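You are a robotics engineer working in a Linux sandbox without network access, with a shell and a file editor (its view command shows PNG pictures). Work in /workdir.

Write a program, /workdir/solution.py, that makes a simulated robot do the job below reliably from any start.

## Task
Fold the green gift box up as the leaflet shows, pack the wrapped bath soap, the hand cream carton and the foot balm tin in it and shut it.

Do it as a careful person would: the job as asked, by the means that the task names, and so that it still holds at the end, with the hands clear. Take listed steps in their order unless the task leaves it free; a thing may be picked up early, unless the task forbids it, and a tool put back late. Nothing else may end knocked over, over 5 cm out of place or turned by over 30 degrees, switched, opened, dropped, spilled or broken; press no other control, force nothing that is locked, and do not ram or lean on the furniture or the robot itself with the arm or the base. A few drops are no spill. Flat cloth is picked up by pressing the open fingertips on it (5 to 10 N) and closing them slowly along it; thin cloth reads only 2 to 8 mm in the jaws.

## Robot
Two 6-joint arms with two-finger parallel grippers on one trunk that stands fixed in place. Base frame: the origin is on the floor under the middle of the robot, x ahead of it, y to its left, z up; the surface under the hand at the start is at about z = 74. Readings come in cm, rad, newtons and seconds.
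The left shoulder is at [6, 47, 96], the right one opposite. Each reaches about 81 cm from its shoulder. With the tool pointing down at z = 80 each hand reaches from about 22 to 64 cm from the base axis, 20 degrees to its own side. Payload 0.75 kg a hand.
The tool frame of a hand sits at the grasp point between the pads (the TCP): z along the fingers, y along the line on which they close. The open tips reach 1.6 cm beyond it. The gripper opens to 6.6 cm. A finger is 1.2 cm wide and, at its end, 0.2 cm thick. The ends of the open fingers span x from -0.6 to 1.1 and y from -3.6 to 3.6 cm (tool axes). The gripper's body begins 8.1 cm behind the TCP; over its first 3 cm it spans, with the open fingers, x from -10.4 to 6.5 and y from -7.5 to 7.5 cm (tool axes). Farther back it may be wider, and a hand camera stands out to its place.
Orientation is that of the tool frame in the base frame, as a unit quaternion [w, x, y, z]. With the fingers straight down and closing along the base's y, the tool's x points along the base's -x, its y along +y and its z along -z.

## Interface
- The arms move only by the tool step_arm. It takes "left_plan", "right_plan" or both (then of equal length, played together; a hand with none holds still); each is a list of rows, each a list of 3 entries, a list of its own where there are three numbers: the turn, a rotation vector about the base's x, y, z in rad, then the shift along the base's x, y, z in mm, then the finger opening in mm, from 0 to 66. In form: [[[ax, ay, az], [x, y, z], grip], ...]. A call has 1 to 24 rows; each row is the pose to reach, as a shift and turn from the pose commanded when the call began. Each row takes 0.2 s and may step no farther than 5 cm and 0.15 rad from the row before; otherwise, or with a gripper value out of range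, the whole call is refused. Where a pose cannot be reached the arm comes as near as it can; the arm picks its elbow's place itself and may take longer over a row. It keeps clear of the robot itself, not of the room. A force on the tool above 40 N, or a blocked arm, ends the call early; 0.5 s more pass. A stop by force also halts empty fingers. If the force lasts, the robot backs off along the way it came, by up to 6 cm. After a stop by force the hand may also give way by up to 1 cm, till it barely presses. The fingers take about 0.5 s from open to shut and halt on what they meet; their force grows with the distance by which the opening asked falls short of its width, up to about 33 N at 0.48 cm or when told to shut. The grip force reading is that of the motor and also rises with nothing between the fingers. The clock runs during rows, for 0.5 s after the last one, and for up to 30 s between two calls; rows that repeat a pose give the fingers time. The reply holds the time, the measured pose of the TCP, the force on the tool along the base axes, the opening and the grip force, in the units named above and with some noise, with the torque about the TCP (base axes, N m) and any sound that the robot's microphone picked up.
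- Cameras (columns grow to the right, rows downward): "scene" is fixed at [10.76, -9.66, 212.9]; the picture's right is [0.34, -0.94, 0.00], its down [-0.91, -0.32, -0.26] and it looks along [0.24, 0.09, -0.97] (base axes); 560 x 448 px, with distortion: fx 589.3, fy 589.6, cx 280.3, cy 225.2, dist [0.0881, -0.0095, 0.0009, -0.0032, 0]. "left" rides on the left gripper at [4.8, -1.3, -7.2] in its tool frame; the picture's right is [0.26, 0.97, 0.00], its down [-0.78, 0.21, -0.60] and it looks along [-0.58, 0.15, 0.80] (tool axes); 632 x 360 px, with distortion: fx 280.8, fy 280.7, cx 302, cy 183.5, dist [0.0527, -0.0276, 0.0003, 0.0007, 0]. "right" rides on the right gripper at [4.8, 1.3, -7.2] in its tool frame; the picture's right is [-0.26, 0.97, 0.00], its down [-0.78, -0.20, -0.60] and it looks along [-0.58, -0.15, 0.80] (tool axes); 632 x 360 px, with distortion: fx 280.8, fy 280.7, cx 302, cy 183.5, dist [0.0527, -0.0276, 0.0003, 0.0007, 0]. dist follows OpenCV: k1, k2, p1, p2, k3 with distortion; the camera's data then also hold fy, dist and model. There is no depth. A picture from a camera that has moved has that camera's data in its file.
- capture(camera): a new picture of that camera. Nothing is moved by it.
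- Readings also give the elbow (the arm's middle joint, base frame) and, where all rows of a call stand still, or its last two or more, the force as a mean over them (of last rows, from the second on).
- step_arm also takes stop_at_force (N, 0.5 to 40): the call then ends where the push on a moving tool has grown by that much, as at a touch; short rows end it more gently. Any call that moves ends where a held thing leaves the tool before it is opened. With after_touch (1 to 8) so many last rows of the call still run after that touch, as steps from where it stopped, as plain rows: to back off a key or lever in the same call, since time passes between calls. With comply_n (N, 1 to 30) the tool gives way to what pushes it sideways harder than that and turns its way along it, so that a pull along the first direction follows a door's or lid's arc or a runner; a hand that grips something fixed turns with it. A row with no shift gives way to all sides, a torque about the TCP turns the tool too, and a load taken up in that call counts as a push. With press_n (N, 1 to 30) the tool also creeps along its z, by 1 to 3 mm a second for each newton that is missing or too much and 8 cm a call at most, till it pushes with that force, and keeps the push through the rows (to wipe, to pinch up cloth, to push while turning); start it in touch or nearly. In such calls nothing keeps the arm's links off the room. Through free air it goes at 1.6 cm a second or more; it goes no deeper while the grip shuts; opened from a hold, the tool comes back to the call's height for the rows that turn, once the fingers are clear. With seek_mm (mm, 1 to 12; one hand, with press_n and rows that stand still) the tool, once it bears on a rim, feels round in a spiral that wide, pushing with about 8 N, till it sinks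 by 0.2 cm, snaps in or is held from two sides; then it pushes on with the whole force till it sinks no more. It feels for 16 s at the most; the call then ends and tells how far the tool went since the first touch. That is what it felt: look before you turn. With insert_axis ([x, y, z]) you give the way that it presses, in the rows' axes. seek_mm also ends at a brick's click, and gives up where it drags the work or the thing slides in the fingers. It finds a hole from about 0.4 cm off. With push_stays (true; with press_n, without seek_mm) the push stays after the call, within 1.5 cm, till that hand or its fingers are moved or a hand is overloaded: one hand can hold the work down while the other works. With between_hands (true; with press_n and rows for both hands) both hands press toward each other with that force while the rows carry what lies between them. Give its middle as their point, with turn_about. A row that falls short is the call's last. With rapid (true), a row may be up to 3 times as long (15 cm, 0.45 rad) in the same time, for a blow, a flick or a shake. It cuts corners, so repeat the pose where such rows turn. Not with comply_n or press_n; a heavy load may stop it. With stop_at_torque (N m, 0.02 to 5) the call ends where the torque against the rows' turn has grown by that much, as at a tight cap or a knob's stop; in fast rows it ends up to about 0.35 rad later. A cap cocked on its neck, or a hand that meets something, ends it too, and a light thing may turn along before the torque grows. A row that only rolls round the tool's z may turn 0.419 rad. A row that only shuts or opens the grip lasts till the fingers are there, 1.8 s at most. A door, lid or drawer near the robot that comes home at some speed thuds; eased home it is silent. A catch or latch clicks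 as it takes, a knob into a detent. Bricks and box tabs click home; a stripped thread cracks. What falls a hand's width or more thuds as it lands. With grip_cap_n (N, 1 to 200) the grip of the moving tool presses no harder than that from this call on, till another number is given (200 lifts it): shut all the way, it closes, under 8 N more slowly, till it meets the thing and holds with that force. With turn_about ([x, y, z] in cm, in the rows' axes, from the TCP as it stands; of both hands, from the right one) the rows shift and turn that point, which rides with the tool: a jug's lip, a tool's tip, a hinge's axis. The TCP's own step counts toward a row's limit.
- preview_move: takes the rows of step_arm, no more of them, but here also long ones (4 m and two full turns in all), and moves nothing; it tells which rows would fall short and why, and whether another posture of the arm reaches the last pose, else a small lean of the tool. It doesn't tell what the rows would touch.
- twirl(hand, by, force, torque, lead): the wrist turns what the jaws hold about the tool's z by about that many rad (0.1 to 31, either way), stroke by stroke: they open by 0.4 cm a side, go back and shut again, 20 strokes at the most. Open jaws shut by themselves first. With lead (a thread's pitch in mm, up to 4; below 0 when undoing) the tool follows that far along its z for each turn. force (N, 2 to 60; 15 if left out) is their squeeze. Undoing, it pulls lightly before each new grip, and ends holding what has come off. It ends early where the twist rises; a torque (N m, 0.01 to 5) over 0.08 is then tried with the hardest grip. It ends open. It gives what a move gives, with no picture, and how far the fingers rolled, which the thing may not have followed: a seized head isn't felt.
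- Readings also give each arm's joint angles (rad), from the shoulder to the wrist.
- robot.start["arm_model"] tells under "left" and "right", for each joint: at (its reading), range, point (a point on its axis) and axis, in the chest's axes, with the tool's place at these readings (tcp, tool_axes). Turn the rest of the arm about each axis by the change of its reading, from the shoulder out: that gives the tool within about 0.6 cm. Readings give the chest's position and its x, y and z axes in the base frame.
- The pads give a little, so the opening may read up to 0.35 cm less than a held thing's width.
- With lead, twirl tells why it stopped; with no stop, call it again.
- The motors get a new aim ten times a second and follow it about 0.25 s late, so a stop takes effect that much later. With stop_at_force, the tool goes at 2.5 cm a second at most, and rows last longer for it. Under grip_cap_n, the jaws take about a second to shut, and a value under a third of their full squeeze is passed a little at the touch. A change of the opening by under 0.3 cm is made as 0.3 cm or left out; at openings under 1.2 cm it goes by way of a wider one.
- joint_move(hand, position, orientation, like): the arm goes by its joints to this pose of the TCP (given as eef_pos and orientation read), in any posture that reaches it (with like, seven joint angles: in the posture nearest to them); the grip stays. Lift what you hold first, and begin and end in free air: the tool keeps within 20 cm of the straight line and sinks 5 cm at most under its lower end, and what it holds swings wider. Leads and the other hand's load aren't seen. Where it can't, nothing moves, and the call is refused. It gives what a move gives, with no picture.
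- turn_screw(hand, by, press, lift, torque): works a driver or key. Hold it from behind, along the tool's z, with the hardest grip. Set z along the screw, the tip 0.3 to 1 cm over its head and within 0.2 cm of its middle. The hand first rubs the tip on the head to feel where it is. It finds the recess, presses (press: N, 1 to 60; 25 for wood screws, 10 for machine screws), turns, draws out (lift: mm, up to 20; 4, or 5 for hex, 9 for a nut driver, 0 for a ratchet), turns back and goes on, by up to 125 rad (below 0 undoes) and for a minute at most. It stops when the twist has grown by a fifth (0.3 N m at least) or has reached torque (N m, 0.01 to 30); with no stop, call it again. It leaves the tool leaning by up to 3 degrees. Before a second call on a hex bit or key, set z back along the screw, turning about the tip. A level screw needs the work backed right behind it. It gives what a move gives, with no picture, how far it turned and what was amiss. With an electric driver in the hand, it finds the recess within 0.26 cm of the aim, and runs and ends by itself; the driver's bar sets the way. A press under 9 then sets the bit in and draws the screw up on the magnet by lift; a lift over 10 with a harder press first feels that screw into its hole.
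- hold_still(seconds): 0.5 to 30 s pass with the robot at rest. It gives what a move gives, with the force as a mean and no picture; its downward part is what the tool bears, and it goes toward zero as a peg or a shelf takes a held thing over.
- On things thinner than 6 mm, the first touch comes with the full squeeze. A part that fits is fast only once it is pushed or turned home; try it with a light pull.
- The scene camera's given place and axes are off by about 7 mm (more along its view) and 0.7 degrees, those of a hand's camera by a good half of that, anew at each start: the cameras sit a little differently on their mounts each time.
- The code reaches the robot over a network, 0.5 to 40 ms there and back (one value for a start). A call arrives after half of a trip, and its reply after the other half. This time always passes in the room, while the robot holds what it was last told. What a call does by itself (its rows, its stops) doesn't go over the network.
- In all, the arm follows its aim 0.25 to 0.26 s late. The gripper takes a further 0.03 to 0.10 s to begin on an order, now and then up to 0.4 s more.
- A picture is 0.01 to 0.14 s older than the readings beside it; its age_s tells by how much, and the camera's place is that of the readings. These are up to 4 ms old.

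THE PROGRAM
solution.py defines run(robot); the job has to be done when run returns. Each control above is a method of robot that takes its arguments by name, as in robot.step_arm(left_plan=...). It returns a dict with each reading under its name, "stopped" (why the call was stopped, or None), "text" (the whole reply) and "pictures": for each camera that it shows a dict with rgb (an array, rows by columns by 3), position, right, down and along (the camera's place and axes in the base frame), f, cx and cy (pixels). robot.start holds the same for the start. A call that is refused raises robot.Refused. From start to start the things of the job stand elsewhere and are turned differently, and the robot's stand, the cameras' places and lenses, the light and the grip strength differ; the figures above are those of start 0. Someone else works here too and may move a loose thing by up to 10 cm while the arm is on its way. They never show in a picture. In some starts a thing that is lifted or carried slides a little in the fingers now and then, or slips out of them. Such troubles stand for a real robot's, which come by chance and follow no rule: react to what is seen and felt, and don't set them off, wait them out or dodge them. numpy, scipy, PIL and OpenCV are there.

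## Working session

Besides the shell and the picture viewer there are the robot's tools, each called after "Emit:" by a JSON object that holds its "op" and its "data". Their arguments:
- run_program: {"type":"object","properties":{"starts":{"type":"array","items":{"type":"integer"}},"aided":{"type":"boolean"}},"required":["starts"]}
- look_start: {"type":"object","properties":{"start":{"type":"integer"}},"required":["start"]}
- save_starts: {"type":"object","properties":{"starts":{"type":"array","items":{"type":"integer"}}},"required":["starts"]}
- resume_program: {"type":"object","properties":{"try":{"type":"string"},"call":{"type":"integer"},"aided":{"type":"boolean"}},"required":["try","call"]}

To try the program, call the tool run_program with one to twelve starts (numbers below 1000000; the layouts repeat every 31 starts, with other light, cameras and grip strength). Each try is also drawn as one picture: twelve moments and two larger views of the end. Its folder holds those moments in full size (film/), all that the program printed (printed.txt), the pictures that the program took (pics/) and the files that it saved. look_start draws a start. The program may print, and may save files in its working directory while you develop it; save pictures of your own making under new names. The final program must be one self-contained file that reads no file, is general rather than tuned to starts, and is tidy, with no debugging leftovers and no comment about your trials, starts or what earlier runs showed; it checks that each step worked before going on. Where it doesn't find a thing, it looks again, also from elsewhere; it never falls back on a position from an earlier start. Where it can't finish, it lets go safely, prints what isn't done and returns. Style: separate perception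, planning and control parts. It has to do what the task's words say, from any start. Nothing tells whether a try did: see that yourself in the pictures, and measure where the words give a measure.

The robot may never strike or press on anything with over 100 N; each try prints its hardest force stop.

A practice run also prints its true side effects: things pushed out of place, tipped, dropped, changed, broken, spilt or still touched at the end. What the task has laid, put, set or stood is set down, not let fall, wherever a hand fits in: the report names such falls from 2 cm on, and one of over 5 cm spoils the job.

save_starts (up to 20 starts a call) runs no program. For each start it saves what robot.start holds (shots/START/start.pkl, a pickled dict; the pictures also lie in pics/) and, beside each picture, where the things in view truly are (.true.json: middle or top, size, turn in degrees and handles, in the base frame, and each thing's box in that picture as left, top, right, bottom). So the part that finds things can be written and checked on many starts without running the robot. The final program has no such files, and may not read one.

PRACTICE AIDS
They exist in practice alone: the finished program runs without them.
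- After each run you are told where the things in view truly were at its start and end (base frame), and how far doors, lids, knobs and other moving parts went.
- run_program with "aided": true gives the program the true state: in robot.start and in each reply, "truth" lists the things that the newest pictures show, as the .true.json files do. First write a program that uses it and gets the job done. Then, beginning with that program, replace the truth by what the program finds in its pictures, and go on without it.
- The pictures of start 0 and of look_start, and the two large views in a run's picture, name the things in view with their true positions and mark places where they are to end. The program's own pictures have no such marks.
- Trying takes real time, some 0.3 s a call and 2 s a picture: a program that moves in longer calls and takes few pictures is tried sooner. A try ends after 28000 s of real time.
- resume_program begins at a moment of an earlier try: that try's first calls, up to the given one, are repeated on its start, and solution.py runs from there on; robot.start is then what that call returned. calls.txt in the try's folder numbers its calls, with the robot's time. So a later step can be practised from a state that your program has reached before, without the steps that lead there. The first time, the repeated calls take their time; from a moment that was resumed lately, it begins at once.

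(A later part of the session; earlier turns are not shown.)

Emit:
{"op": "run_program", "data": {"starts": [349,356,357,358,362,365,366,355], "aided": true}}

```text
start 349: the program ran to its end; ended at 828 s after 535 calls; force stops 1, the hardest at 40 N; side effects: gb box back is still touched; picture: runs/121_start349/film.png
truly, at the start (base frame, cm): green gift box middle [31.1, 22.9, 74.1], turned 2.0 degrees; wrapped bath soap middle [57.0, -13.3, 75.1], turned 51.0 degrees; green gift box inside top [31.1, 23.1, 74.3], turned 2.0 degrees; hand cream carton middle [27.3, -12.6, 75.1], turned 58.0 degrees; foot balm tin middle [37.2, 0.1, 75.1], turned -174.0 degrees; green gift box inner wall middle [31.7, 5.7, 74.1], turned to -0.0 degrees (shut 90.0, open 0.0); green gift box right side middle [43.4, 23.3, 74.1], turned to 0.0 degrees (shut 90.0, open 0.0); green gift box wall top middle [31.6, 8.6, 74.1], turned to -0.0 degrees (shut 90.0, open 0.0); green gift box front wall middle [31.5, 11.6, 74.1], turned to -0.0 degrees (shut 90.0, open 0.0); green gift box right front ear middle [43.7, 12.1, 74.1], turned to -0.0 degrees (shut 90.0, open 0.0); green gift box back wall middle [30.7, 34.2, 74.1], turned to -0.0 degrees (shut 90.0, open 0.0); green gift box right back ear middle [43.0, 34.6, 74.1], turned to 0.0 degrees (shut 90.0, open 0.0); green gift box left side middle [18.8, 22.5, 74.1], turned to 0.0 degrees (shut 90.0, open 0.0); green gift box left front ear middle [19.2, 11.2, 74.1], turned to -0.0 degrees (shut 90.0, open 0.0); leaflet middle [62.9, 27.7, 87.3], turned -91.0 degrees; green gift box left back ear middle [18.4, 33.7, 74.1], turned to 0.0 degrees (shut 90.0, open 0.0)
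truly, at the end (base frame, cm): green gift box middle [37.6, -0.7, 74.1], turned 1.0 degrees; wrapped bath soap middle [53.3, -37.9, 75.1], turned 1.0 degrees; green gift box inside top [37.6, -0.5, 74.3], turned 1.0 degrees; hand cream carton middle [27.5, -39.8, 75.1], turned 1.0 degrees; foot balm tin middle [41.3, -38.0, 75.1], turned 59.0 degrees; green gift box back wall middle [37.5, 10.7, 74.1], turned to 0.0 degrees (shut 90.0, open 0.0); green gift box left front ear middle [26.9, -11.8, 76.7], turned to -21.0 degrees (shut 90.0, open 0.0); green gift box right back ear middle [44.6, 7.8, 77.2], turned to 89.0 degrees (shut 90.0, open 0.0); green gift box left back ear middle [30.7, 7.7, 76.9], turned to 87.9 degrees (shut 90.0, open 0.0); green gift box front wall middle [37.7, -12.0, 74.2], turned to -0.0 degrees (shut 90.0, open 0.0); green gift box left side middle [27.9, -0.8, 76.8], turned to 87.3 degrees (shut 90.0, open 0.0); green gift box lid middle [37.4, 21.5, 74.1], turned to 0.0 degrees (shut 90.0, open 0.0); green gift box wall top middle [37.8, -15.0, 74.2], turned to 0.6 degrees (shut 90.0, open 0.0); green gift box inner wall middle [37.8, -17.9, 74.2], turned to 0.0 degrees (shut 90.0, open 0.0); green gift box right front ear middle [44.8, -8.9, 77.2], turned to 89.6 degrees (shut 90.0, open 0.0); green gift box right lid wing middle [48.7, 21.9, 74.2], turned to 0.2 degrees (shut 90.0, open 0.0)
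truly, parts that move: green gift box inner wall turns from 90 (shut) to 0 (open) degrees: -0 at the start, -0 to -0 on the way, 0 at the end; green gift box right side turns from 90 (shut) to 0 (open) degrees: 0 at the start, 0 to 144.9 on the way, 82.6 at the end; green gift box wall top turns from 90 (shut) to 0 (open) degrees: -0 at the start, -0.1 to 0.8 on the way, 0.6 at the end; green gift box front wall turns from 90 (shut) to 0 (open) degrees: -0 at the start, -0.1 to 0.4 on the way, -0 at the end; green gift box right front ear turns from 90 (shut) to 0 (open) degrees: -0 at the start, -15.5 to 161.6 on the way, 89.6 at the end; green gift box back wall turns from 90 (shut) to 0 (open) degrees: -0 at the start, -0.5 to 0.3 on the way, 0 at the end; green gift box right back ear turns from 90 (shut) to 0 (open) degrees: 0 at the start, -30.6 to 160.3 on the way, 89 at the end; green gift box left side turns from 90 (shut) to 0 (open) degrees: 0 at the start, 0 to 150.5 on the way, 87.3 at the end
3 Trying again: a move was stopped: stopped in row 10 (right hand): the force on the tool passed its limit at 40
7 Trying again: the fingers did not take the card.
7 Trying again: the fingers did not take the card.
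7 Trying again: the fingers did not take the card.
7 Trying again: the fingers did not take the card.
7 Trying again: the fingers did not take the card.
7 Trying again: the fingers did not take the card.
7 Trying again: the fingers did not take the card.
7 FAILED Setback('the fingers did not take the card')
#535 [414s] lbe=88 lfe=-21 ls=87 rbe=89 rfe=90 rs=83

start 356: the program ran to its end; ended at 1181 s after 683 calls; force stops 0; side effects: none; picture: runs/121_start356/film.png
truly, at the start (base frame, cm): green gift box middle [28.3, 12.0, 74.1], turned 22.0 degrees; wrapped bath soap middle [25.7, -20.5, 75.1], turned 105.0 degrees; green gift box inside top [28.2, 12.2, 74.3], turned 22.0 degrees; hand cream carton middle [33.7, -14.7, 75.1], turned 97.0 degrees; foot balm tin middle [29.5, -33.4, 75.1], turned -138.0 degrees; green gift box front wall middle [32.5, 1.5, 74.1], turned to -0.0 degrees (shut 90.0, open 0.0); green gift box wall top middle [33.6, -1.3, 74.1], turned to -0.0 degrees (shut 90.0, open 0.0); green gift box right front ear middle [43.9, 6.1, 74.1], turned to -0.0 degrees (shut 90.0, open 0.0); green gift box right side middle [39.7, 16.6, 74.1], turned to 0.0 degrees (shut 90.0, open 0.0); green gift box inner wall middle [34.7, -4.0, 74.1], turned to -0.0 degrees (shut 90.0, open 0.0); green gift box left front ear middle [21.0, -3.0, 74.1], turned to -0.0 degrees (shut 90.0, open 0.0); green gift box left side middle [16.8, 7.5, 74.1], turned to 0.0 degrees (shut 90.0, open 0.0); green gift box back wall middle [24.1, 22.6, 74.1], turned to -0.0 degrees (shut 90.0, open 0.0); green gift box right back ear middle [35.5, 27.1, 74.1], turned to 0.0 degrees (shut 90.0, open 0.0); green gift box lid middle [20.1,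 32.6, 74.1], turned to -0.0 degrees (shut 90.0, open 0.0); green gift box right lid wing middle [30.4, 37.1, 74.1], turned to 0.0 degrees (shut 90.0, open 0.0)
truly, at the end (base frame, cm): green gift box middle [37.6, 1.2, 74.1], turned -3.0 degrees; wrapped bath soap middle [40.2, -1.0, 75.4], turned 88.0 degrees; foot balm tin middle [39.8, 5.5, 75.4], turned 173.0 degrees; green gift box wall top middle [37.1, -7.2, 79.5], turned to 83.8 degrees (shut 90.0, open 0.0); green gift box back wall middle [38.1, 9.9, 76.8], turned to 87.6 degrees (shut 90.0, open 0.0); green gift box front wall middle [37.1, -7.5, 76.8], turned to 89.5 degrees (shut 90.0, open 0.0); green gift box inner wall middle [37.1, -6.8, 76.9], turned to 95.4 degrees (shut 90.0, open 0.0); green gift box lid flap middle [37.2, -6.3, 77.1], turned to 87.0 degrees (shut 90.0, open 0.0); green gift box right front ear middle [43.8, -7.5, 76.8], turned to 89.6 degrees (shut 90.0, open 0.0); green gift box right back ear middle [44.8, 9.1, 76.8], turned to 89.5 degrees (shut 90.0, open 0.0)
truly, parts that move: green gift box front wall turns from 90 (shut) to 0 (open) degrees: -0 at the start, -0.2 to 92.9 on the way, 89.5 at the end; green gift box wall top turns from 90 (shut) to 0 (open) degrees: -0 at the start, -0.1 to 84.4 on the way, 83.8 at the end; green gift box right front ear turns from 90 (shut) to 0 (open) degrees: -0 at the start, -20.1 to 157.1 on the way, 89.6 at the end; green gift box right side turns from 90 (shut) to 0 (open) degrees: 0 at the start, 0 to 143.6 on the way, 89.6 at the end; green gift box inner wall turns from 90 (shut) to 0 (open) degrees: -0 at the start, -0.1 to 124.5 on the way, 95.4 at the end; green gift box left front ear turns from 90 (shut) to 0 (open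) degrees: -0 at the start, -17.8 to 158.3 on the way, 89.6 at the end; green gift box left side turns from 90 (shut) to 0 (open) degrees: 0 at the start, 0 to 142.8 on the way, 89.6 at the end; green gift box back wall turns from 90 (shut) to 0 (open) degrees: -0 at the start, -1.3 to 90.6 on the way, 87.6 at the end
8 Trying again: the inner wall did not come down.
#683 [566s] bw=88 fw=90 iw=95 lbe=90 lfe=90 llw=90 ls=90 l=93 lf=87 rbe=90 rfe=90 rlw=91 rs=90 wt=84

start 357: the program ran to its end; ended at 1262 s after 762 calls; force stops 1, the hardest at 47 N; side effects: none; picture: runs/121_start357/film.png
truly, at the start (base frame, cm): green gift box middle [32.5, 18.7, 74.1], turned -18.0 degrees; wrapped bath soap middle [37.0, -9.0, 75.1], turned 169.0 degrees; green gift box inside top [32.6, 18.9, 74.3], turned -18.0 degrees; hand cream carton middle [24.8, -13.8, 75.1], turned 60.0 degrees; foot balm tin middle [38.5, -23.0, 75.1], turned -1.0 degrees; green gift box back wall middle [36.1, 29.5, 74.1], turned to -0.0 degrees (shut 90.0, open 0.0); green gift box right side middle [44.2, 14.9, 74.1], turned to 0.0 degrees (shut 90.0, open 0.0); green gift box right back ear middle [47.8, 25.6, 74.1], turned to 0.0 degrees (shut 90.0, open 0.0); green gift box front wall middle [29.0, 8.0, 74.1], turned to -0.0 degrees (shut 90.0, open 0.0); green gift box left side middle [20.9, 22.6, 74.1], turned to 0.0 degrees (shut 90.0, open 0.0); green gift box inner wall middle [27.1, 2.4, 74.1], turned to -0.0 degrees (shut 90.0, open 0.0); green gift box right front ear middle [40.7, 4.2, 74.1], turned to -0.0 degrees (shut 90.0, open 0.0); green gift box left back ear middle [24.4, 33.3, 74.1], turned to 0.0 degrees (shut 90.0, open 0.0); green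 gift box wall top middle [28.0, 5.2, 74.1], turned to -0.0 degrees (shut 90.0, open 0.0); green gift box lid middle [39.5, 39.7, 74.1], turned to 0.0 degrees (shut 90.0, open 0.0); green gift box right lid wing middle [50.3, 36.5, 74.1], turned to 0.0 degrees (shut 90.0, open 0.0)
truly, at the end (base frame, cm): green gift box middle [34.8, 2.5, 74.1], turned -5.0 degrees; wrapped bath soap middle [37.2, 0.1, 75.4], turned -94.0 degrees; green gift box inside top [34.8, 2.6, 74.3], turned -5.0 degrees; foot balm tin middle [37.5, 6.7, 75.4], turned 125.0 degrees; green gift box back wall middle [35.6, 11.2, 76.8], turned to 87.7 degrees (shut 90.0, open 0.0); green gift box right back ear middle [42.3, 10.2, 76.8], turned to 89.5 degrees (shut 90.0, open 0.0); green gift box wall top middle [34.0, -5.8, 79.5], turned to 81.3 degrees (shut 90.0, open 0.0); green gift box front wall middle [34.0, -6.2, 76.8], turned to 89.5 degrees (shut 90.0, open 0.0); green gift box lid middle [34.9, 3.2, 79.3], turned to 93.3 degrees (shut 90.0, open 0.0); green gift box right front ear middle [40.7, -6.5, 76.8], turned to 89.6 degrees (shut 90.0, open 0.0); green gift box inner wall middle [34.0, -5.5, 76.9], turned to 97.8 degrees (shut 90.0, open 0.0); green gift box lid flap middle [34.1, -5.0, 77.0], turned to 86.5 degrees (shut 90.0, open 0.0)
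truly, parts that move: green gift box back wall turns from 90 (shut) to 0 (open) degrees: -0 at the start, -1.8 to 90.5 on the way, 87.7 at the end; green gift box right side turns from 90 (shut) to 0 (open) degrees: 0 at the start, 0 to 142.5 on the way, 89.7 at the end; green gift box right back ear turns from 90 (shut) to 0 (open) degrees: 0 at the start, -21.4 to 156.3 on the way, 89.5 at the end; green gift box front wall turns from 90 (shut) to 0 (open) degrees: -0 at the start, -0.2 to 91.9 on the way, 89.5 at the end; green gift box left side turns from 90 (shut) to 0 (open) degrees: 0 at the start, 0 to 149.4 on the way, 89.6 at the end; green gift box inner wall turns from 90 (shut) to 0 (open) degrees: -0 at the start, -0 to 122.6 on the way, 97.8 at the end; green gift box right front ear turns from 90 (shut) to 0 (open) degrees: -0 at the start, -21.4 to 159.8 on the way, 89.6 at the end; green gift box left back ear turns from 90 (shut) to 0 (open) degrees: 0 at the start, -35.7 to 160.8 on the way, 89.5 at the end
2 Trying again: a move was stopped: stopped in row 10 (left hand): the force on the tool passed its limit at 47 
2 Trying again: a move was stopped: stopped in row 1 (left hand): the held thing left the tool; the commanded po
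#762 [591s] bw=88 fw=90 iw=98 lbe=90 lfe=90 llw=89 ls=90 l=93 lf=86 rbe=90 rfe=90 rlw=91 rs=90 wt=81

start 358: the program ran to its end; ended at 1120 s after 663 calls; force stops 3, the hardest at 40 N; side effects: none; picture: runs/121_start358/film.png
truly, at the start (base frame, cm): green gift box middle [48.1, 4.8, 74.1], turned -13.0 degrees; wrapped bath soap middle [51.7, -24.2, 75.1], turned 167.0 degrees; green gift box inside top [48.2, 5.0, 74.3], turned -13.0 degrees; hand cream carton middle [39.3, -24.6, 75.1], turned 16.0 degrees; foot balm tin middle [56.0, -36.5, 75.1], turned 115.0 degrees; green gift box left front ear middle [33.6, -3.3, 74.1], turned to -0.0 degrees (shut 90.0, open 0.0); green gift box left side middle [36.2, 7.6, 74.1], turned to 0.0 degrees (shut 90.0, open 0.0); green gift box front wall middle [45.6, -6.2, 74.1], turned to -0.0 degrees (shut 90.0, open 0.0); green gift box wall top middle [44.9, -9.1, 74.1], turned to -0.0 degrees (shut 90.0, open 0.0); green gift box inner wall middle [44.2, -12.0, 74.1], turned to -0.0 degrees (shut 90.0, open 0.0); green gift box left back ear middle [38.8, 18.6, 74.1], turned to 0.0 degrees (shut 90.0, open 0.0); green gift box back wall middle [50.7, 15.8, 74.1], turned to -0.0 degrees (shut 90.0, open 0.0); green gift box right front ear middle [57.5, -8.9, 74.1], turned to -0.0 degrees (shut 90.0, open 0.0); green gift box right side middle [60.1, 2.0, 74.1], turned to 0.0 degrees (shut 90.0, open 0.0); green gift box left lid wing middle [42.3, 29.3, 74.1], turned to 0.0 degrees (shut 90.0, open 0.0); green gift box right back ear middle [62.7, 13.0, 74.1], turned to 0.0 degrees (shut 90.0, open 0.0)
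truly, at the end (base frame, cm): green gift box middle [35.3, 2.5, 74.1], turned -9.0 degrees; wrapped bath soap middle [37.4, -0.4, 75.4], turned -99.0 degrees; green gift box inside top [35.3, 2.6, 74.3], turned -9.0 degrees; foot balm tin middle [37.8, 6.2, 75.4], turned 113.0 degrees; green gift box back wall middle [36.7, 11.1, 76.8], turned to 87.9 degrees (shut 90.0, open 0.0); green gift box wall top middle [33.9, -5.8, 79.5], turned to 86.7 degrees (shut 90.0, open 0.0); green gift box right back ear middle [43.2, 9.6, 76.8], turned to 89.5 degrees (shut 90.0, open 0.0); green gift box right front ear middle [40.6, -6.9, 76.8], turned to 89.6 degrees (shut 90.0, open 0.0); green gift box front wall middle [33.9, -6.1, 76.8], turned to 89.5 degrees (shut 90.0, open 0.0); green gift box inner wall middle [34.0, -5.4, 76.9], turned to 92.5 degrees (shut 90.0, open 0.0); green gift box lid flap middle [34.0, -5.0, 76.6], turned to 85.4 degrees (shut 90.0, open 0.0)
truly, parts that move: green gift box left front ear turns from 90 (shut) to 0 (open) degrees: -0 at the start, -18.4 to 161.5 on the way, 89.6 at the end; green gift box left side turns from 90 (shut) to 0 (open) degrees: 0 at the start, 0 to 143 on the way, 89.7 at the end; green gift box front wall turns from 90 (shut) to 0 (open) degrees: -0 at the start, -0.1 to 91.3 on the way, 89.5 at the end; green gift box wall top turns from 90 (shut) to 0 (open) degrees: -0 at the start, -0.1 to 86.9 on the way, 86.7 at the end; green gift box inner wall turns from 90 (shut) to 0 (open) degrees: -0 at the start, -0.1 to 109.4 on the way, 92.5 at the end; green gift box left back ear turns from 90 (shut) to 0 (open) degrees: 0 at the start, -18.4 to 160.7 on the way, 89.5 at the end; green gift box back wall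 turns from 90 (shut) to 0 (open) degrees: -0 at the start, -0.7 to 90.5 on the way, 87.9 at the end; green gift box right front ear turns from 90 (shut) to 0 (open) degrees: -0 at the start, -17.6 to 158.7 on the way, 89.6 at the end
3 Trying again: a move was stopped: stopped in row 13 (left hand): the force on the tool passed its limit at 40 
8 Trying again: a move was stopped: stopped in row 5 (right hand): the force on the tool passed its limit at 40 
8 Trying again: a move was stopped: stopped in row 2 (right hand): the force on the tool passed its limit at 40 
#663 [544s] bw=88 fw=90 iw=92 lbe=90 lfe=90 llw=90 ls=90 l=94 lf=85 rbe=90 rfe=90 rlw=91 rs=90 wt=87

start 362: the program ran to its end; ended at 1212 s after 719 calls; force stops 0; side effects: none; picture: runs/121_start362/film.png
truly, at the start (base frame, cm): green gift box middle [34.2, 19.2, 74.1], turned -37.0 degrees; wrapped bath soap middle [45.6, -12.5, 75.1], turned 84.0 degrees; green gift box inside top [34.3, 19.3, 74.3], turned -37.0 degrees; hand cream carton middle [30.6, -18.2, 75.1], turned -25.0 degrees; foot balm tin middle [22.7, -7.4, 75.1], turned -26.0 degrees; green gift box right side middle [44.1, 11.9, 74.1], turned to 0.0 degrees (shut 90.0, open 0.0); green gift box back wall middle [40.9, 28.3, 74.1], turned to -0.0 degrees (shut 90.0, open 0.0); green gift box front wall middle [27.4, 10.1, 74.1], turned to -0.0 degrees (shut 90.0, open 0.0); green gift box right back ear middle [50.8, 20.9, 74.1], turned to 0.0 degrees (shut 90.0, open 0.0); green gift box right front ear middle [37.3, 2.8, 74.1], turned to -0.0 degrees (shut 90.0, open 0.0); green gift box wall top middle [25.6, 7.7, 74.1], turned to -0.0 degrees (shut 90.0, open 0.0); green gift box left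 side middle [24.3, 26.6, 74.1], turned to 0.0 degrees (shut 90.0, open 0.0); green gift box inner wall middle [23.9, 5.4, 74.1], turned to -0.0 degrees (shut 90.0, open 0.0); green gift box left back ear middle [31.0, 35.6, 74.1], turned to 0.0 degrees (shut 90.0, open 0.0); green gift box left front ear middle [17.6, 17.5, 74.1], turned to -0.0 degrees (shut 90.0, open 0.0); green gift box lid middle [47.4, 37.0, 74.1], turned to 0.0 degrees (shut 90.0, open 0.0)
truly, at the end (base frame, cm): green gift box middle [37.2, 1.4, 74.1], turned -7.0 degrees; wrapped bath soap middle [39.7, -1.5, 75.4], turned -97.0 degrees; foot balm tin middle [39.9, 5.9, 75.4], turned 176.0 degrees; green gift box back wall middle [38.2, 10.1, 76.8], turned to 87.6 degrees (shut 90.0, open 0.0); green gift box wall top middle [36.1, -6.9, 79.5], turned to 86.6 degrees (shut 90.0, open 0.0); green gift box front wall middle [36.1, -7.2, 76.8], turned to 89.5 degrees (shut 90.0, open 0.0); green gift box right back ear middle [44.8, 8.9, 76.8], turned to 89.5 degrees (shut 90.0, open 0.0); green gift box inner wall middle [36.2, -6.5, 76.9], turned to 92.6 degrees (shut 90.0, open 0.0); green gift box right front ear middle [42.8, -7.7, 76.8], turned to 89.6 degrees (shut 90.0, open 0.0); green gift box lid flap middle [36.2, -6.1, 77.0], turned to 86.7 degrees (shut 90.0, open 0.0)
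truly, parts that move: green gift box right side turns from 90 (shut) to 0 (open) degrees: 0 at the start, 0 to 143.1 on the way, 89.6 at the end; green gift box back wall turns from 90 (shut) to 0 (open) degrees: -0 at the start, -1 to 90.6 on the way, 87.6 at the end; green gift box front wall turns from 90 (shut) to 0 (open) degrees: -0 at the start, -0.1 to 90.6 on the way, 89.5 at the end; green gift box right back ear turns from 90 (shut) to 0 (open) degrees: 0 at the start, -18.6 to 155.7 on the way, 89.5 at the end; green gift box right front ear turns from 90 (shut) to 0 (open) degrees: -0 at the start, -18.7 to 160.7 on the way, 89.6 at the end; green gift box wall top turns from 90 (shut) to 0 (open) degrees: -0 at the start, -0.1 to 88.9 on the way, 86.6 at the end; green gift box left side turns from 90 (shut) to 0 (open) degrees: 0 at the start, 0 to 146.7 on the way, 89.6 at the end; green gift box inner wall turns from 90 (shut) to 0 (open) degrees: -0 at the start, -0.1 to 109.7 on the way, 92.6 at the end
#719 [574s] bw=88 fw=90 iw=93 lbe=90 lfe=90 llw=90 ls=90 l=93 lf=87 rbe=90 rfe=90 rlw=90 rs=90 wt=87

start 365: the program ran to its end; ended at 59 s after 33 calls; force stops 0; side effects: none; picture: runs/121_start365/film.png
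truly, at the start (base frame, cm): green gift box middle [28.2, 14.6, 74.1], turned 21.0 degrees; wrapped bath soap middle [23.6, -19.4, 75.1], turned 116.0 degrees; green gift box inside top [28.1, 14.7, 74.3], turned 21.0 degrees; hand cream carton middle [46.5, -8.8, 75.1], turned -148.0 degrees; foot balm tin middle [39.4, -22.5, 75.1], turned 111.0 degrees; green gift box inner wall middle [34.4, -1.5, 74.1], turned to -0.0 degrees (shut 90.0, open 0.0); green gift box wall top middle [33.4, 1.2, 74.1], turned to -0.0 degrees (shut 90.0, open 0.0); green gift box front wall middle [32.3, 4.0, 74.1], turned to -0.0 degrees (shut 90.0, open 0.0); green gift box right side middle [39.7, 19.1, 74.1], turned to 0.0 degrees (shut 90.0, open 0.0); green gift box right front ear middle [43.7, 8.6, 74.1], turned to -0.0 degrees (shut 90.0, open 0.0); green gift box back wall middle [24.1, 25.1, 74.1], turned to -0.0 degrees (shut 90.0, open 0.0); green gift box left front ear middle [20.8, -0.4, 74.1], turned to -0.0 degrees (shut 90.0, open 0.0); green gift box left side middle [16.7, 10.1, 74.1], turned to 0.0 degrees (shut 90.0, open 0.0); green gift box right back ear middle [35.6, 29.5, 74.1], turned to 0.0 degrees (shut 90.0, open 0.0); leaflet middle [62.1, 31.0, 87.3], turned -79.0 degrees; green gift box lid middle [20.2, 35.2, 74.1], turned to -0.0 degrees (shut 90.0, open 0.0)
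truly, at the end (base frame, cm): green gift box middle [28.2, 14.6, 74.1], turned 21.0 degrees; wrapped bath soap middle [23.6, -19.4, 75.1], turned 116.0 degrees; green gift box inside top [28.1, 14.7, 74.3], turned 21.0 degrees; hand cream carton middle [46.5, -8.8, 75.1], turned -148.0 degrees; foot balm tin middle [39.4, -22.5, 75.1], turned 111.0 degrees; green gift box right lid wing middle [30.5, 39.6, 74.1], turned to 0.0 degrees (shut 90.0, open 0.0); green gift box right back ear middle [35.6, 29.5, 74.1], turned to 0.0 degrees (shut 90.0, open 0.0); green gift box lid middle [20.2, 35.2, 74.1], turned to -0.0 degrees (shut 90.0, open 0.0); green gift box lid flap middle [16.4, 44.9, 74.1], turned to 0.0 degrees (shut 90.0, open 0.0); green gift box back wall middle [24.1, 25.1, 74.1], turned to -0.0 degrees (shut 90.0, open 0.0); leaflet middle [62.1, 31.0, 87.3], turned -79.0 degrees; green gift box right side middle [39.7, 19.1, 74.1], turned to 0.0 degrees (shut 90.0, open 0.0); green gift box right front ear middle [43.7, 8.6, 74.1], turned to -0.0 degrees (shut 90.0, open 0.0); green gift box left side middle [16.7, 10.1, 74.1], turned to 0.0 degrees (shut 90.0, open 0.0)
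truly, parts that move: green gift box inner wall turns from 90 (shut) to 0 (open) degrees: -0 at the start, -0 to -0 on the way, -0 at the end; green gift box wall top turns from 90 (shut) to 0 (open) degrees: -0 at the start, -0 to -0 on the way, -0 at the end; green gift box front wall turns from 90 (shut) to 0 (open) degrees: -0 at the start, -0 to -0 on the way, -0 at the end; green gift box right side turns from 90 (shut) to 0 (open) degrees: 0 at the start, 0 to 0 on the way, 0 at the end; green gift box right front ear turns from 90 (shut) to 0 (open) degrees: -0 at the start, -0 to -0 on the way, -0 at the end; green gift box back wall turns from 90 (shut) to 0 (open) degrees: -0 at the start, -0 to -0 on the way, -0 at the end; green gift box left front ear turns from 90 (shut) to 0 (open) degrees: -0 at the start, -0 to -0 on the way, -0 at the end; green gift box left side turns from 90 (shut) to 0 (open) degrees: 0 at the start, 0 to 0 on the way, 0 at the end
2 FAILED Trouble('the soap is out of reach')
#33 [53s]

start 366: the program ran to its end; ended at 680 s after 422 calls; force stops 0; side effects: none; picture: runs/121_start366/film.png
truly, at the start (base frame, cm): green gift box middle [34.4, 21.1, 74.1], turned 48.0 degrees; wrapped bath soap middle [43.8, -4.2, 75.1], turned -27.0 degrees; green gift box inside top [34.2, 21.3, 74.3], turned 48.0 degrees; hand cream carton middle [55.9, -20.6, 75.1], turned 92.0 degrees; foot balm tin middle [53.4, 2.3, 75.1], turned -116.0 degrees; green gift box right side middle [42.6, 30.3, 74.1], turned to 0.0 degrees (shut 90.0, open 0.0); green gift box right front ear middle [51.0, 22.7, 74.1], turned to -0.0 degrees (shut 90.0, open 0.0); green gift box right back ear middle [34.3, 37.8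, 74.1], turned to 0.0 degrees (shut 90.0, open 0.0); green gift box front wall middle [42.8, 13.5, 74.1], turned to -0.0 degrees (shut 90.0, open 0.0); leaflet middle [66.1, 36.0, 87.3], turned -53.0 degrees; green gift box wall top middle [45.0, 11.5, 74.1], turned to -0.0 degrees (shut 90.0, open 0.0); green gift box back wall middle [26.0, 28.7, 74.1], turned to -0.0 degrees (shut 90.0, open 0.0); green gift box inner wall middle [47.2, 9.6, 74.1], turned to -0.0 degrees (shut 90.0, open 0.0); green gift box left side middle [26.1, 12.0, 74.1], turned to 0.0 degrees (shut 90.0, open 0.0); green gift box right lid wing middle [25.3, 44.6, 74.1], turned to 0.0 degrees (shut 90.0, open 0.0); green gift box left front ear middle [34.5, 4.5, 74.1], turned to -0.0 degrees (shut 90.0, open 0.0)
truly, at the end (base frame, cm): green gift box middle [39.8, 2.5, 74.2], turned 11.0 degrees; wrapped bath soap middle [65.6, -15.7, 75.1], turned 1.0 degrees; green gift box inside top [39.7, 2.6, 74.3], turned 11.0 degrees; hand cream carton middle [56.4, -22.0, 75.1], turned 0.0 degrees; foot balm tin middle [60.0, -6.4, 75.1], turned -108.0 degrees; green gift box lid flap middle [33.5, 34.3, 74.2], turned to 0.0 degrees (shut 90.0, open 0.0); green gift box lid middle [35.5, 24.2, 74.1], turned to 0.1 degrees (shut 90.0, open 0.0); green gift box right lid wing middle [46.5, 26.7, 74.2], turned to 0.3 degrees (shut 90.0, open 0.0); green gift box left lid wing middle [24.4, 22.3, 74.2], turned to 0.5 degrees (shut 90.0, open 0.0); leaflet middle [66.1, 36.0, 87.3], turned -53.0 degrees; green gift box inner wall middle [43.1, -14.5, 74.2], turned to -0.0 degrees (shut 90.0, open 0.0); green gift box back wall middle [37.6, 13.6, 74.2], turned to -0.1 degrees (shut 90.0, open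 0.0); green gift box right back ear middle [45.0, 12.0, 77.1], turned to 88.5 degrees (shut 90.0, open 0.0); green gift box left back ear middle [31.3, 9.4, 77.1], turned to 87.8 degrees (shut 90.0, open 0.0); green gift box wall top middle [42.5, -11.6, 74.2], turned to 0.4 degrees (shut 90.0, open 0.0); green gift box left front ear middle [34.5, -7.1, 77.1], turned to 89.7 degrees (shut 90.0, open 0.0)
truly, parts that move: green gift box right side turns from 90 (shut) to 0 (open) degrees: 0 at the start, 0 to 144.7 on the way, 83.5 at the end; green gift box right front ear turns from 90 (shut) to 0 (open) degrees: -0 at the start, -25.4 to 159.6 on the way, 88.7 at the end; green gift box right back ear turns from 90 (shut) to 0 (open) degrees: 0 at the start, -25.3 to 159.2 on the way, 88.5 at the end; green gift box front wall turns from 90 (shut) to 0 (open) degrees: -0 at the start, -0.1 to 0.8 on the way, 0.2 at the end; green gift box wall top turns from 90 (shut) to 0 (open) degrees: -0 at the start, -0.1 to 0.4 on the way, 0.4 at the end; green gift box back wall turns from 90 (shut) to 0 (open) degrees: -0 at the start, -0.4 to 0.6 on the way, -0.1 at the end; green gift box inner wall turns from 90 (shut) to 0 (open) degrees: -0 at the start, -0.1 to -0 on the way, -0 at the end; green gift box left side turns from 90 (shut) to 0 (open) degrees: 0 at the start, 0 to 145.6 on the way, 84.1 at the end
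8 Trying again: the goods cannot be put out of the way.
8 Trying again: the goods cannot be put out of the way.
8 Trying again: the goods cannot be put out of the way.
8 Trying again: the goods cannot be put out of the way.
8 Trying again: the goods cannot be put out of the way.
8 Trying again: the goods cannot be put out of the way.
8 Trying again: the goods cannot be put out of the way.
8 FAILED Cramped('the goods cannot be put out of the way')
#422 [351s] lbe=88 lfe=90 ls=84 rbe=88 rfe=89 rs=84

start 355: the program ran to its end; ended at 1062 s after 610 calls; force stops 1, the hardest at 40 N; side effects: none; picture: runs/121_start355/film.png
truly, at the start (base frame, cm): green gift box middle [34.3, 4.1, 74.1], turned -22.0 degrees; wrapped bath soap middle [55.7, -23.9, 75.1], turned 14.0 degrees; green gift box inside top [34.4, 4.3, 74.3], turned -22.0 degrees; hand cream carton middle [28.6, -36.2, 75.1], turned -99.0 degrees; foot balm tin middle [24.2, -26.7, 75.1], turned 179.0 degrees; green gift box back wall middle [38.5, 14.6, 74.1], turned to -0.0 degrees (shut 90.0, open 0.0); green gift box left side middle [22.9, 8.7, 74.1], turned to 0.0 degrees (shut 90.0, open 0.0); green gift box right side middle [45.7, -0.5, 74.1], turned to 0.0 degrees (shut 90.0, open 0.0); green gift box front wall middle [30.1, -6.4, 74.1], turned to -0.0 degrees (shut 90.0, open 0.0); green gift box left back ear middle [27.1, 19.1, 74.1], turned to 0.0 degrees (shut 90.0, open 0.0); green gift box wall top middle [29.0, -9.2, 74.1], turned to -0.0 degrees (shut 90.0, open 0.0); green gift box right back ear middle [49.9, 10.0, 74.1], turned to 0.0 degrees (shut 90.0, open 0.0); green gift box left front ear middle [18.7, -1.8, 74.1], turned to -0.0 degrees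 (shut 90.0, open 0.0); green gift box right front ear middle [41.5, -10.9, 74.1], turned to -0.0 degrees (shut 90.0, open 0.0); green gift box inner wall middle [27.9, -11.9, 74.1], turned to -0.0 degrees (shut 90.0, open 0.0); green gift box lid middle [42.6, 24.6, 74.1], turned to 0.0 degrees (shut 90.0, open 0.0)
truly, at the end (base frame, cm): green gift box middle [36.9, 0.2, 74.1], turned -8.0 degrees; wrapped bath soap middle [39.2, -2.6, 75.4], turned 80.0 degrees; green gift box inside top [37.0, 0.4, 74.3], turned -8.0 degrees; hand cream carton middle [22.6, -35.8, 75.1], turned -99.0 degrees; foot balm tin middle [24.2, -26.7, 75.1], turned 179.0 degrees; green gift box lid flap middle [41.1, 28.4, 84.6], turned to 69.7 degrees (shut 90.0, open 0.0); green gift box left lid wing middle [30.9, 22.0, 81.3], turned to 91.3 degrees (shut 90.0, open 0.0); green gift box lid middle [40.0, 21.1, 79.3], turned to -0.8 degrees (shut 90.0, open 0.0); green gift box right lid wing middle [49.0, 19.3, 81.3], turned to 91.6 degrees (shut 90.0, open 0.0); green gift box wall top middle [35.7, -8.1, 79.5], turned to 88.2 degrees (shut 90.0, open 0.0); green gift box left back ear middle [31.5, 9.5, 76.8], turned to 88.6 degrees (shut 90.0, open 0.0); green gift box back wall middle [38.6, 11.2, 75.2], turned to 23.0 degrees (shut 90.0, open 0.0); green gift box front wall middle [35.7, -8.4, 76.8], turned to 89.5 degrees (shut 90.0, open 0.0); green gift box right front ear middle [42.4, -9.0, 76.8], turned to 89.6 degrees (shut 90.0, open 0.0); green gift box inner wall middle [35.8, -7.7, 76.9], turned to 91.0 degrees (shut 90.0, open 0.0); green gift box right back ear middle [44.9, 7.6, 76.8], turned to 87.7 degrees (shut 90.0, open 0.0)
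truly, parts that move: green gift box back wall turns from 90 (shut) to 0 (open) degrees: -0 at the start, -1.2 to 64.8 on the way, 23 at the end; green gift box left side turns from 90 (shut) to 0 (open) degrees: 0 at the start, 0 to 145 on the way, 89.1 at the end; green gift box right side turns from 90 (shut) to 0 (open) degrees: 0 at the start, 0 to 143 on the way, 89.1 at the end; green gift box front wall turns from 90 (shut) to 0 (open) degrees: -0 at the start, -0.1 to 90.6 on the way, 89.5 at the end; green gift box left back ear turns from 90 (shut) to 0 (open) degrees: 0 at the start, -24.7 to 160.3 on the way, 88.6 at the end; green gift box wall top turns from 90 (shut) to 0 (open) degrees: -0 at the start, -0 to 88.5 on the way, 88.2 at the end; green gift box right back ear turns from 90 (shut) to 0 (open) degrees: 0 at the start, -22.6 to 159.1 on the way, 87.7 at the end; green gift box left front ear turns from 90 (shut) to 0 (open) degrees: -0 at the start, -24.8 to 161.2 on the way, 89.6 at the end
2 Trying again: a move was stopped: stopped in row 2 (right hand): the held thing left the tool; the commanded p
9 Trying again: a move was stopped: stopped in row 2 (left hand): the force on the tool passed its limit at 40 N
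14 FAILED Trouble('the carton could not be moved')
#610 [510s] bw=23 fw=90 iw=91 lbe=89 lfe=90 llw=91 ls=89 lf=70 rbe=88 rfe=90 rlw=92 rs=89 wt=88
```

```bash
cd /workdir && sed -n '/^class Carry/,$p' src/d_plan.py; sed -n '/^class Tabletop/,/^def /p' src/c_see.py
```

```text
class Carry(Plan):
    """Takes the box by a side that stands."""
    STYLES = (HANDS, (1, -1), (0, -4, 4), (0, -20, 20))

    def lay_out(self, name, hand, sign, along, slant):
        panel, R = PANELS[name], self.box.frames[name][0]
        fingers = R @ (Y * sin(slant) - panel.outward * cos(slant))
        self.way = Way(self.box.on(name, panel.crease + 3.6 * panel.outward + along * Y),
                       tool_axes(fingers, sign * R[:, 2]), 30, None, TIPS)
        self.liking = -0.01 * abs(slant) - 0.03 * abs(along)
        return hand, [self.way.shifted(7 * UP), self.way]


class Drag(Plan):
    """Slides the flat blank with both fingertips on its floor."""
    STYLES = (HANDS, (1, -1), range(0, 360, 45), (0, 20, 35))

    def lay_out(self, hand, sign, heading, tilt):
        towards = self.box.R @ turn(UP, heading) @ X
        R = tool_axes(lean(towards, tilt), sign * np.cross(UP, towards))
        self.way, self.liking = Way(self.box.at(0, 0, CARD), R, 66, None, TIPS), -0.01 * tilt
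        return hand, [self.way.shifted(8 * UP), self.way]


class Transfer:
    """Takes a good across its width and sets it down as `target`, on the table or in a box.

    Into a box it is lowered a little too far back and then brought forward, so that it lands on nothing.
    """

    def __init__(self, good, target, box, hand, sign, slant):
        self.good, self.target, self.box, self.hand, self.style = good, target, box, hand, (hand, sign, slant)
        self.pick, self.place = (
            Way(g.at(0.6 * sin(slant), 0, z + 0.6 + 0.3 * abs(sin(slant))),
                tool_axes(lean(g.R[:, 0], slant), sign * g.R[:, 1]), min(10 * good.width + spare, 66), None, TIPS)
            for g, z, spare in ((good, 0, 20), (target, CARD if box else 0, 10)))
        self.entry = self.place.shifted(1.1 * box.R[:, 1] if box else ZERO)
        self.lookout, self.review = (way.shifted(way.R @ (2.5, 0, -9 - 0.07 * slant))._replace(gap=66)
                                     for way in (self.pick, self.place))
        self.load = (good.ring(GOOD_HEIGHT / 2, 0.8) - self.pick.tcp()) @ self.pick.R

    def again(self, good, target):
        """The same style for slightly different poses."""
        def like(new, old):
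            return new.moved((*new.pose[:2], old.pose[2] + wrap(new.pose[2] - old.pose[2], 180)))

        good = good.moved((*good.pose[:2], self.good.pose[2])) if good.name == 'tin' else like(good, self.good)
        return Transfer(good, like(target, self.target), self.box, *self.style)


GRID = np.stack(np.meshgrid(np.arange(26, 58, 1.5), np.arange(-16, 32, 2.)), -1).reshape(-1, 2)
HANDY, MIDDLE = np.array([[44., -28., TABLE], [35., -5., TABLE]])
PACKING = {'soap': (2.6, -2.9), 'carton': (-3.8, -0.4), 'tin': (2.1, 4.8)}
PARKING = {hand: Way(np.array([33., -42 * MIRROR[hand], 101]), DOWN, 66) for hand in HANDS}


class Room:
    """What is known to stand on the table, and the choices that follow from it."""
    ENOUGH, PLENTY = 0.8, 2.5

    def __init__(self):
        self.table = self.leaflet = self.box = None
        self.goods, self.offsets, self.cramped = {}, dict.fromkeys(HANDS, np.zeros(6)), []

    def ease(self, hand, p, R, gap, push=8):
        """How many cm poses keep from the robot's body, the leaflet and, pressing down, the joints' ends."""
        q = inverse(hand, p, R) - self.offsets[hand] + SAG + push * SAG_PER_NEWTON
        joints = 25 * np.minimum(q - JOINT_LOW, JOINT_HIGH - q).min(-1)
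        stretch = (UPPER_ARM + FOREARM) * (np.cos(0.075) - np.cos((q[..., 2] - ELBOW_OFFSET) / 2))
        middles, radii = arm_balls(hand, p, R, gap)
        free = np.minimum(np.maximum(middles[..., 0] - STAND_FRONT, middles[..., 2] - STAND_TOP),
                          self.leaflet.distance(middles)) - radii
        return np.min([joints, 1.5 * stretch, free.min(-1), norm((p - SHOULDER[hand]) * FLAT) - 17], axis=0)

    def rate(self, plan, poses=None):
        """A plan's least ease; with poses, that of a plan made at the origin, at each of them."""
        p, R, gap = stacked(plan.keys)
        tips, lifted = np.array([key.p for key in plan.keys]), plan.lifted
        if poses is not None:
            (p, tips, lifted), R = (placed(x, poses) for x in (p, tips, lifted)), turn(UP, poses[:, 2])[:, None] @ R
        support = np.where(tips[..., 2] < TABLE + 1, self.table.inside(tips) + 0.5, np.inf)
        least = np.minimum(self.ease(plan.hand, p, R, gap, plan.PUSH), support).min(-1)
        least = np.min([least, lifted[..., 0].min(-1) - STAND_FRONT + 1, wrist_ease(inverse(plan.hand, p, R))], axis=0)
        return np.minimum(least, plan.trust * np.minimum(least, 2 * self.PLENTY))

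    def best(self, plans, beside=None):
        """The easiest plan, if any will do; `beside` is a plan of the other hand to keep off."""
        def score(plan):
            room = min(self.rate(plan), self.PLENTY)
            if beside and room > 0:
                room = min(room, apart(plan.balls(), beside.balls()).min() - 2)
            return room + plan.liking if room > 0 else -np.inf

        plan = max(plans, key=score, default=None)
        return plan if plan and score(plan) > -np.inf else None

    def rate_work(self, work, poses):
        """For each pose of the box, the ease of a piece of work: a list of plans' kinds."""
        rating = np.full(len(poses), self.PLENTY)
        for kind, *given in work:
            best = np.full(len(poses), -9.)
            for plan in kind.options(Box(), *given):
                unsure = (best < rating) & (rating > -1)
                if unsure.any():
                    best[unsure] = np.maximum(best[unsure], self.rate(plan, poses[unsure]))
            rating = np.minimum(rating, best)
        return rating

    def footing(self, poses):
        """How well the box would lie on the table, and clear of the leaflet and, unless flat, the stand."""
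        stand = STAND_FRONT if max(self.box.angles['left side'], self.box.angles['right side']) > 30 else 0
        cloud = placed(Box(angles=self.box.angles).cloud()[::2], poses)
        middle = placed(np.array([(x, y, TABLE) for x in (-6, 6) for y in (-8, 22)]), poses)
        return np.min([self.leaflet.distance(cloud).min(1), cloud[..., 0].min(1) - stand,
                       self.table.inside(middle).min(1)], axis=0)

    def roomy(self, poses):
        """Whether poses of the box are away from those in which it was found cramped."""
        return np.all([norm(poses - pose) > 4 for pose in self.cramped] + [np.ones(poses.shape[:-1])], axis=0)

    def stations(self, works, may_turn):
        """Poses of the box for the first work and as many of the next as can be, the best first."""
        yaws = np.arange(-60., 61, 10) if may_turn else self.box.pose[2:]
        poses = np.array([(*spot, yaw) for spot in GRID for yaw in yaws])
        rating = np.minimum(self.footing(poses), self.PLENTY) * self.roomy(poses)
        poses, rating, worth = poses[rating > 0.5], rating[rating > 0.5], np.zeros((rating > 0.5).sum())
        good = np.ones(len(poses), bool)
        for i, work in enumerate(works):
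            better = np.minimum(rating[good], self.rate_work(work, poses[good]))
            keep = better > (self.ENOUGH + 0.7 if i else min(self.ENOUGH + 0.7, better.max(initial=0) - 0.3))
            good[good] = keep
            rating[good], worth[good] = better[keep], i + 1
            if not good.any():
                break
        change = norm(poses[:, :2] - self.box.pose[:2]) + 0.2 * np.abs(poses[:, 2] - self.box.pose[2])
        score = 0.6 * worth + rating - 0.025 * change
        return [poses[i] for i in np.argsort(-score) if worth[i] and rating[i] > 0][:60]

    def haul(self, target):
        """A hold on the box and the poses, on the way to `target`, through which it can take it."""
        poses, box = np.linspace(self.box.pose, target, 13), Box(angles=self.box.angles)
        footing = self.footing(poses)
        if footing.min() < min(footing[0] - 0.3, 0.5):
            return None, poses[:1]
        sides = [side for side in ('left side', 'right side') if box.angles[side] > 70]
        plans = [plan for side in sides for plan in Carry.options(box, side)] or Drag.options(box)
        best = (0, None, 1)
        for plan in plans:
            ease = np.minimum.accumulate(np.minimum(self.rate(plan, poses), self.PLENTY))
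            count = (ease > 0.3).sum()
            score = count + ease[count - 1] + plan.liking
            if count > 3 and score > best[0] and plan.spares_box():
                best = (score, plan.again(self.box), count)
        return best[1], poses[:best[2]]

    def first_haul(self, targets):
        """The haul to the best target that one hold reaches, or else as far as one gets."""
        hauls = []
        for rank, target in enumerate(targets):
            plan, poses = self.haul(target)
            if plan and np.allclose(poses[-1], target) and (rank < 20 or not hauls):
                return plan, poses
            hauls += [(plan, poses)] if plan else []
        if not hauls:
            raise Trouble('the box cannot be brought within reach')
        return hauls[0]

    def cloud(self, without=None):
        return np.vstack([self.box.cloud()] + [good.cloud() for name, good in self.goods.items() if name != without])

    def transfer(self, good, targets, into_box=False):
        """The best way to bring a good to one of the targets, or None."""
        def turned(thing):
            turns = range(0, 360, 15) if thing.name == 'tin' else (0, 180)
            return [thing.moved(thing.pose + (0, 0, by)) for by in turns]

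        cloud, best, box = self.cloud(good.name), (-np.inf, None), self.box if into_box else None

        def room(hand, *ways):
            p, R, gap = stacked(ways)
            ease = self.ease(hand, p, R, gap).min()
            if ease < 0.7:
                return -np.inf
            middles, radii = arm_balls(hand, p[0], R[0], ways[0].gap)
            free = min(clear_of((middles, radii), cloud) + 0.6, (middles[6:, 2] - radii[6:]).min() - TABLE - 0.5)
            return min(ease, self.PLENTY) + 2 * min(free, 1) if free > 0 else -np.inf

        for hand, slant in itertools.product(HANDS, (0, 12, 24, 34, 44)):
            for sign in (1, -1):
                picks = [(room(hand, t.pick, t.lookout), t.good)
                         for t in (Transfer(g, g, box, hand, sign, slant) for g in turned(good))]
                first, held = max(picks, key=lambda pair: pair[0])
                for target in targets if first > -np.inf else ():
                    plan = Transfer(held, target, box, hand, sign, slant)
                    score = min(first, room(hand, plan.place, plan.entry, plan.entry.shifted(9 * UP))) - 0.03 * slant
                    best = max(best, (score - 0.5 * (hand == 'left'), plan), key=lambda pair: pair[0])
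        return best[1]

    def pull(self, good):
        """A hand and two waypoints for its shut fingers that slide a good by its top to a handier place."""
        cloud, top, best = self.cloud(good.name), good.at(0, 0, GOOD_HEIGHT + 0.3), (-np.inf, None)
        shifts = [9 * turn(UP, heading) @ X for heading in range(0, 360, 20)]
        shifts = [shift for shift in shifts if self.table.inside(top + shift) > 6
                  and cKDTree(cloud).query(good.cloud() + np.linspace(shift / 3, shift, 4)[:, None])[0].min() > 2]
        for shift in sorted(shifts, key=lambda shift: norm(top + shift - HANDY))[:3]:
            for hand, heading, tilt, roll in itertools.product(HANDS, range(0, 360, 30), (0, 20, 40), (0, 90, 180, 270)):
                towards = turn(UP, heading) @ X
                R = tool_axes(lean(towards, tilt), np.cross(UP, towards)) @ turn(UP, roll)
                ways = [Way(top + by, R, 0, None, TIPS) for by in (ZERO, shift, 8 * UP, shift + 8 * UP)]
                p, R, gap = stacked(ways)
                ease = min(self.ease(hand, p, R, gap).min(), clear_of(arm_balls(hand, p, R, gap), cloud).min())
                score = min(ease, self.PLENTY) - 0.01 * tilt - 0.3 * norm(top + shift - HANDY)
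                if ease > 0.3 and score > best[0]:
                    best = (score, (hand, *ways[:2]))
        if best[1] is None:
            raise Trouble(f'the {good.name} is out of reach')
        return best[1]

    def waiting_places(self, good, keep_off):
        """The handiest poses for a good to wait in, clear of some balls; there may be none."""
        poses = np.array(list(itertools.product(range(26, 72, 2), range(-56, 12, 2), range(0, 180, 45))), float)
        poses = poses[(self.table.inside(poses) > 4) & (norm(poses[:, :2] - SHOULDER['right'][:2]) < 68)]
        rings, cloud = placed(Good(good.name, 0, 0, 0).cloud()[::2], poses), self.cloud(good.name)
        middles = np.vstack([cloud] + [middles.reshape(-1, 3) for middles, _ in keep_off])
        radii = np.concatenate([np.ones(len(cloud))] + [np.resize(r, m.size // 3) for m, r in keep_off])
        distances, nearest = cKDTree(middles).query(rings, 8)
        free = np.min([(distances - radii[nearest]).min((1, 2)) - 2.6, self.table.inside(rings).min(1) - 1.6,
                       self.leaflet.distance(rings).min(1) - 6], axis=0)
        score = np.minimum(free, 2.5) - 0.03 * norm(poses[:, :2] - (42, -38))
        best = [np.flatnonzero((poses[:, 2] == yaw) & (free > 0)) for yaw in range(0, 180, 45)]
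        best = [i for among in best for i in among[np.argsort(-score[among])[:4]] if score[i] > score.max() - 1.5]
        return [Good(good.name, *poses[i] + (0, 0, by)) for i in best for by in (0, 180)]

    def route(self, hand, start, end, other, load=None):
        """Waypoints, joined in the joints, that keep clear of all that is known, and by how much.

        `other` are the other arm's balls and `load` the points of a held good in tool axes.
        """
        cloud, gap = self.cloud(), max(start.gap, end.gap)

        def clearance(ways):
            p, R, _ = stacked(ways)
            middles, radii = arm_balls(hand, p, R, gap)
            free = [self.ease(hand, p, R, gap) + 1, clear_of((middles, radii), cloud),
                    apart((middles, radii), other) - 1.5, (middles[..., 2] - radii).min(-1) - TABLE]
            if load is not None:
                free.append(clear_of((p[:, None] + load @ np.swapaxes(R, 1, 2), GOOD_HEIGHT / 2), cloud))
            return np.min(free, axis=0)

        def raised(way, z, pulled=0.):
            inward = (np.array([33., way.tcp()[1], 0]) - way.tcp()) * FLAT * pulled
            return Way(way.tcp() + UP * max(z - way.tcp()[2], 0) + inward, way.R, gap)

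        wanted = np.minimum(clearance([start, end._replace(gap=gap)]) - 0.4, 1.5)
        best = (-np.inf, None)
        for z, pulled in ((0, 0), (86, 0), (91, 0), (97, 0), (91, 0.6), (97, 1), (104, 0.6)):
            vias = [raised(start, z, pulled), raised(end, z, pulled)] if z else []
            ways = [start, *vias, raised(end, 0)]
            samples = [Leg(hand, a, b._replace(force=ZERO), True).at(share)
                       for a, b in zip([start] + [w._replace(force=ZERO) for w in ways[1:]], ways[1:])
                       for share in np.linspace(0, 1, 12)]
            near = [norm(stacked(samples)[0] - way.tcp()) for way in (start, end)]
            needed = np.min([want + 0.15 * np.maximum(d - 2, 0) for want, d in zip(wanted, near)], axis=0)
            spare = (clearance(samples) - np.minimum(needed, 1.5)).min()
            best = max(best, (spare, vias + [end]), key=lambda pair: pair[0])
            if spare >= 0:
                break
        return best[1], best[0]


def lookouts(room, hand, target):
    """Poses from which a hand's camera sees a point, with its joints at varied angles."""
    m, towards = MIRROR[hand], (target - SHOULDER[hand]) * FLAT
    heading, ways = np.degrees(np.arctan2(towards[1], towards[0])), []
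    for yaw, roll, pitch, height in ((0, 0, 10, 30), (50, -25, 0, 25), (-50, 25, 0, 25), (-80 * m, -20 * m, -10, 23),
                                     (20 * m, 20 * m, -20, 28), (-30 * m, 0, -30, 23)):
        R = turn(UP, heading) @ turn(Y, pitch) @ turn(X, roll) @ turn(UP, yaw) @ DOWN
        sight = R @ unit([-0.33, 0, 0.94])
        ideal = target + sight * height / sight[2] - R @ MOUNTS[hand][0]
        spots = ideal + np.array(list(itertools.product(range(-24, 25, 3), range(-24, 25, 3), (0, 4))))
        ease = room.ease(hand, spots, np.broadcast_to(R, (len(spots), 3, 3)), 66)
        ways.append(Way(spots[np.argmax(10 * np.minimum(ease, 4) - norm(spots - ideal))], R, 66))
    return ways


class Tabletop:
    """The part of the table that has been seen, as a convex outline; a hand's camera counts where it looks steeply."""

    def __init__(self, scene, *hand_views):
        patches = []
        for view in (scene, *hand_views):
            top = binary_opening((view.wood() | (view.green > 0.08)) & (view.free > 0), np.ones((5, 5)))
            for outline in blobs(top, 3):
                if cv2.contourArea(outline) > 2500:
                    spots = view.on_level(np.argwhere(view.wood() & top & (filled(view, outline) > 0))[:, ::-1])
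                    steep = norm((spots - view.position) * FLAT) < 1.7 * (view.position[2] - TABLE)
                    patches.append(spots if view is scene else spots[steep])
        spots = np.vstack([patch[:, :2] for patch in patches if len(patch) and np.median(patch[:, 0]) > 20])
        self.outline = cv2.convexHull(spots.astype(np.float32))[:, 0].astype(float)

    def inside(self, points):
        """How far within the edge points are."""
        along = np.roll(self.outline, -1, 0) - self.outline
        inward = along[:, ::-1] * (-1, 1) / norm(along)[:, None]
        return (points[..., :2] @ inward.T - (self.outline * inward).sum(1)).min(-1)


def pale(view):
```

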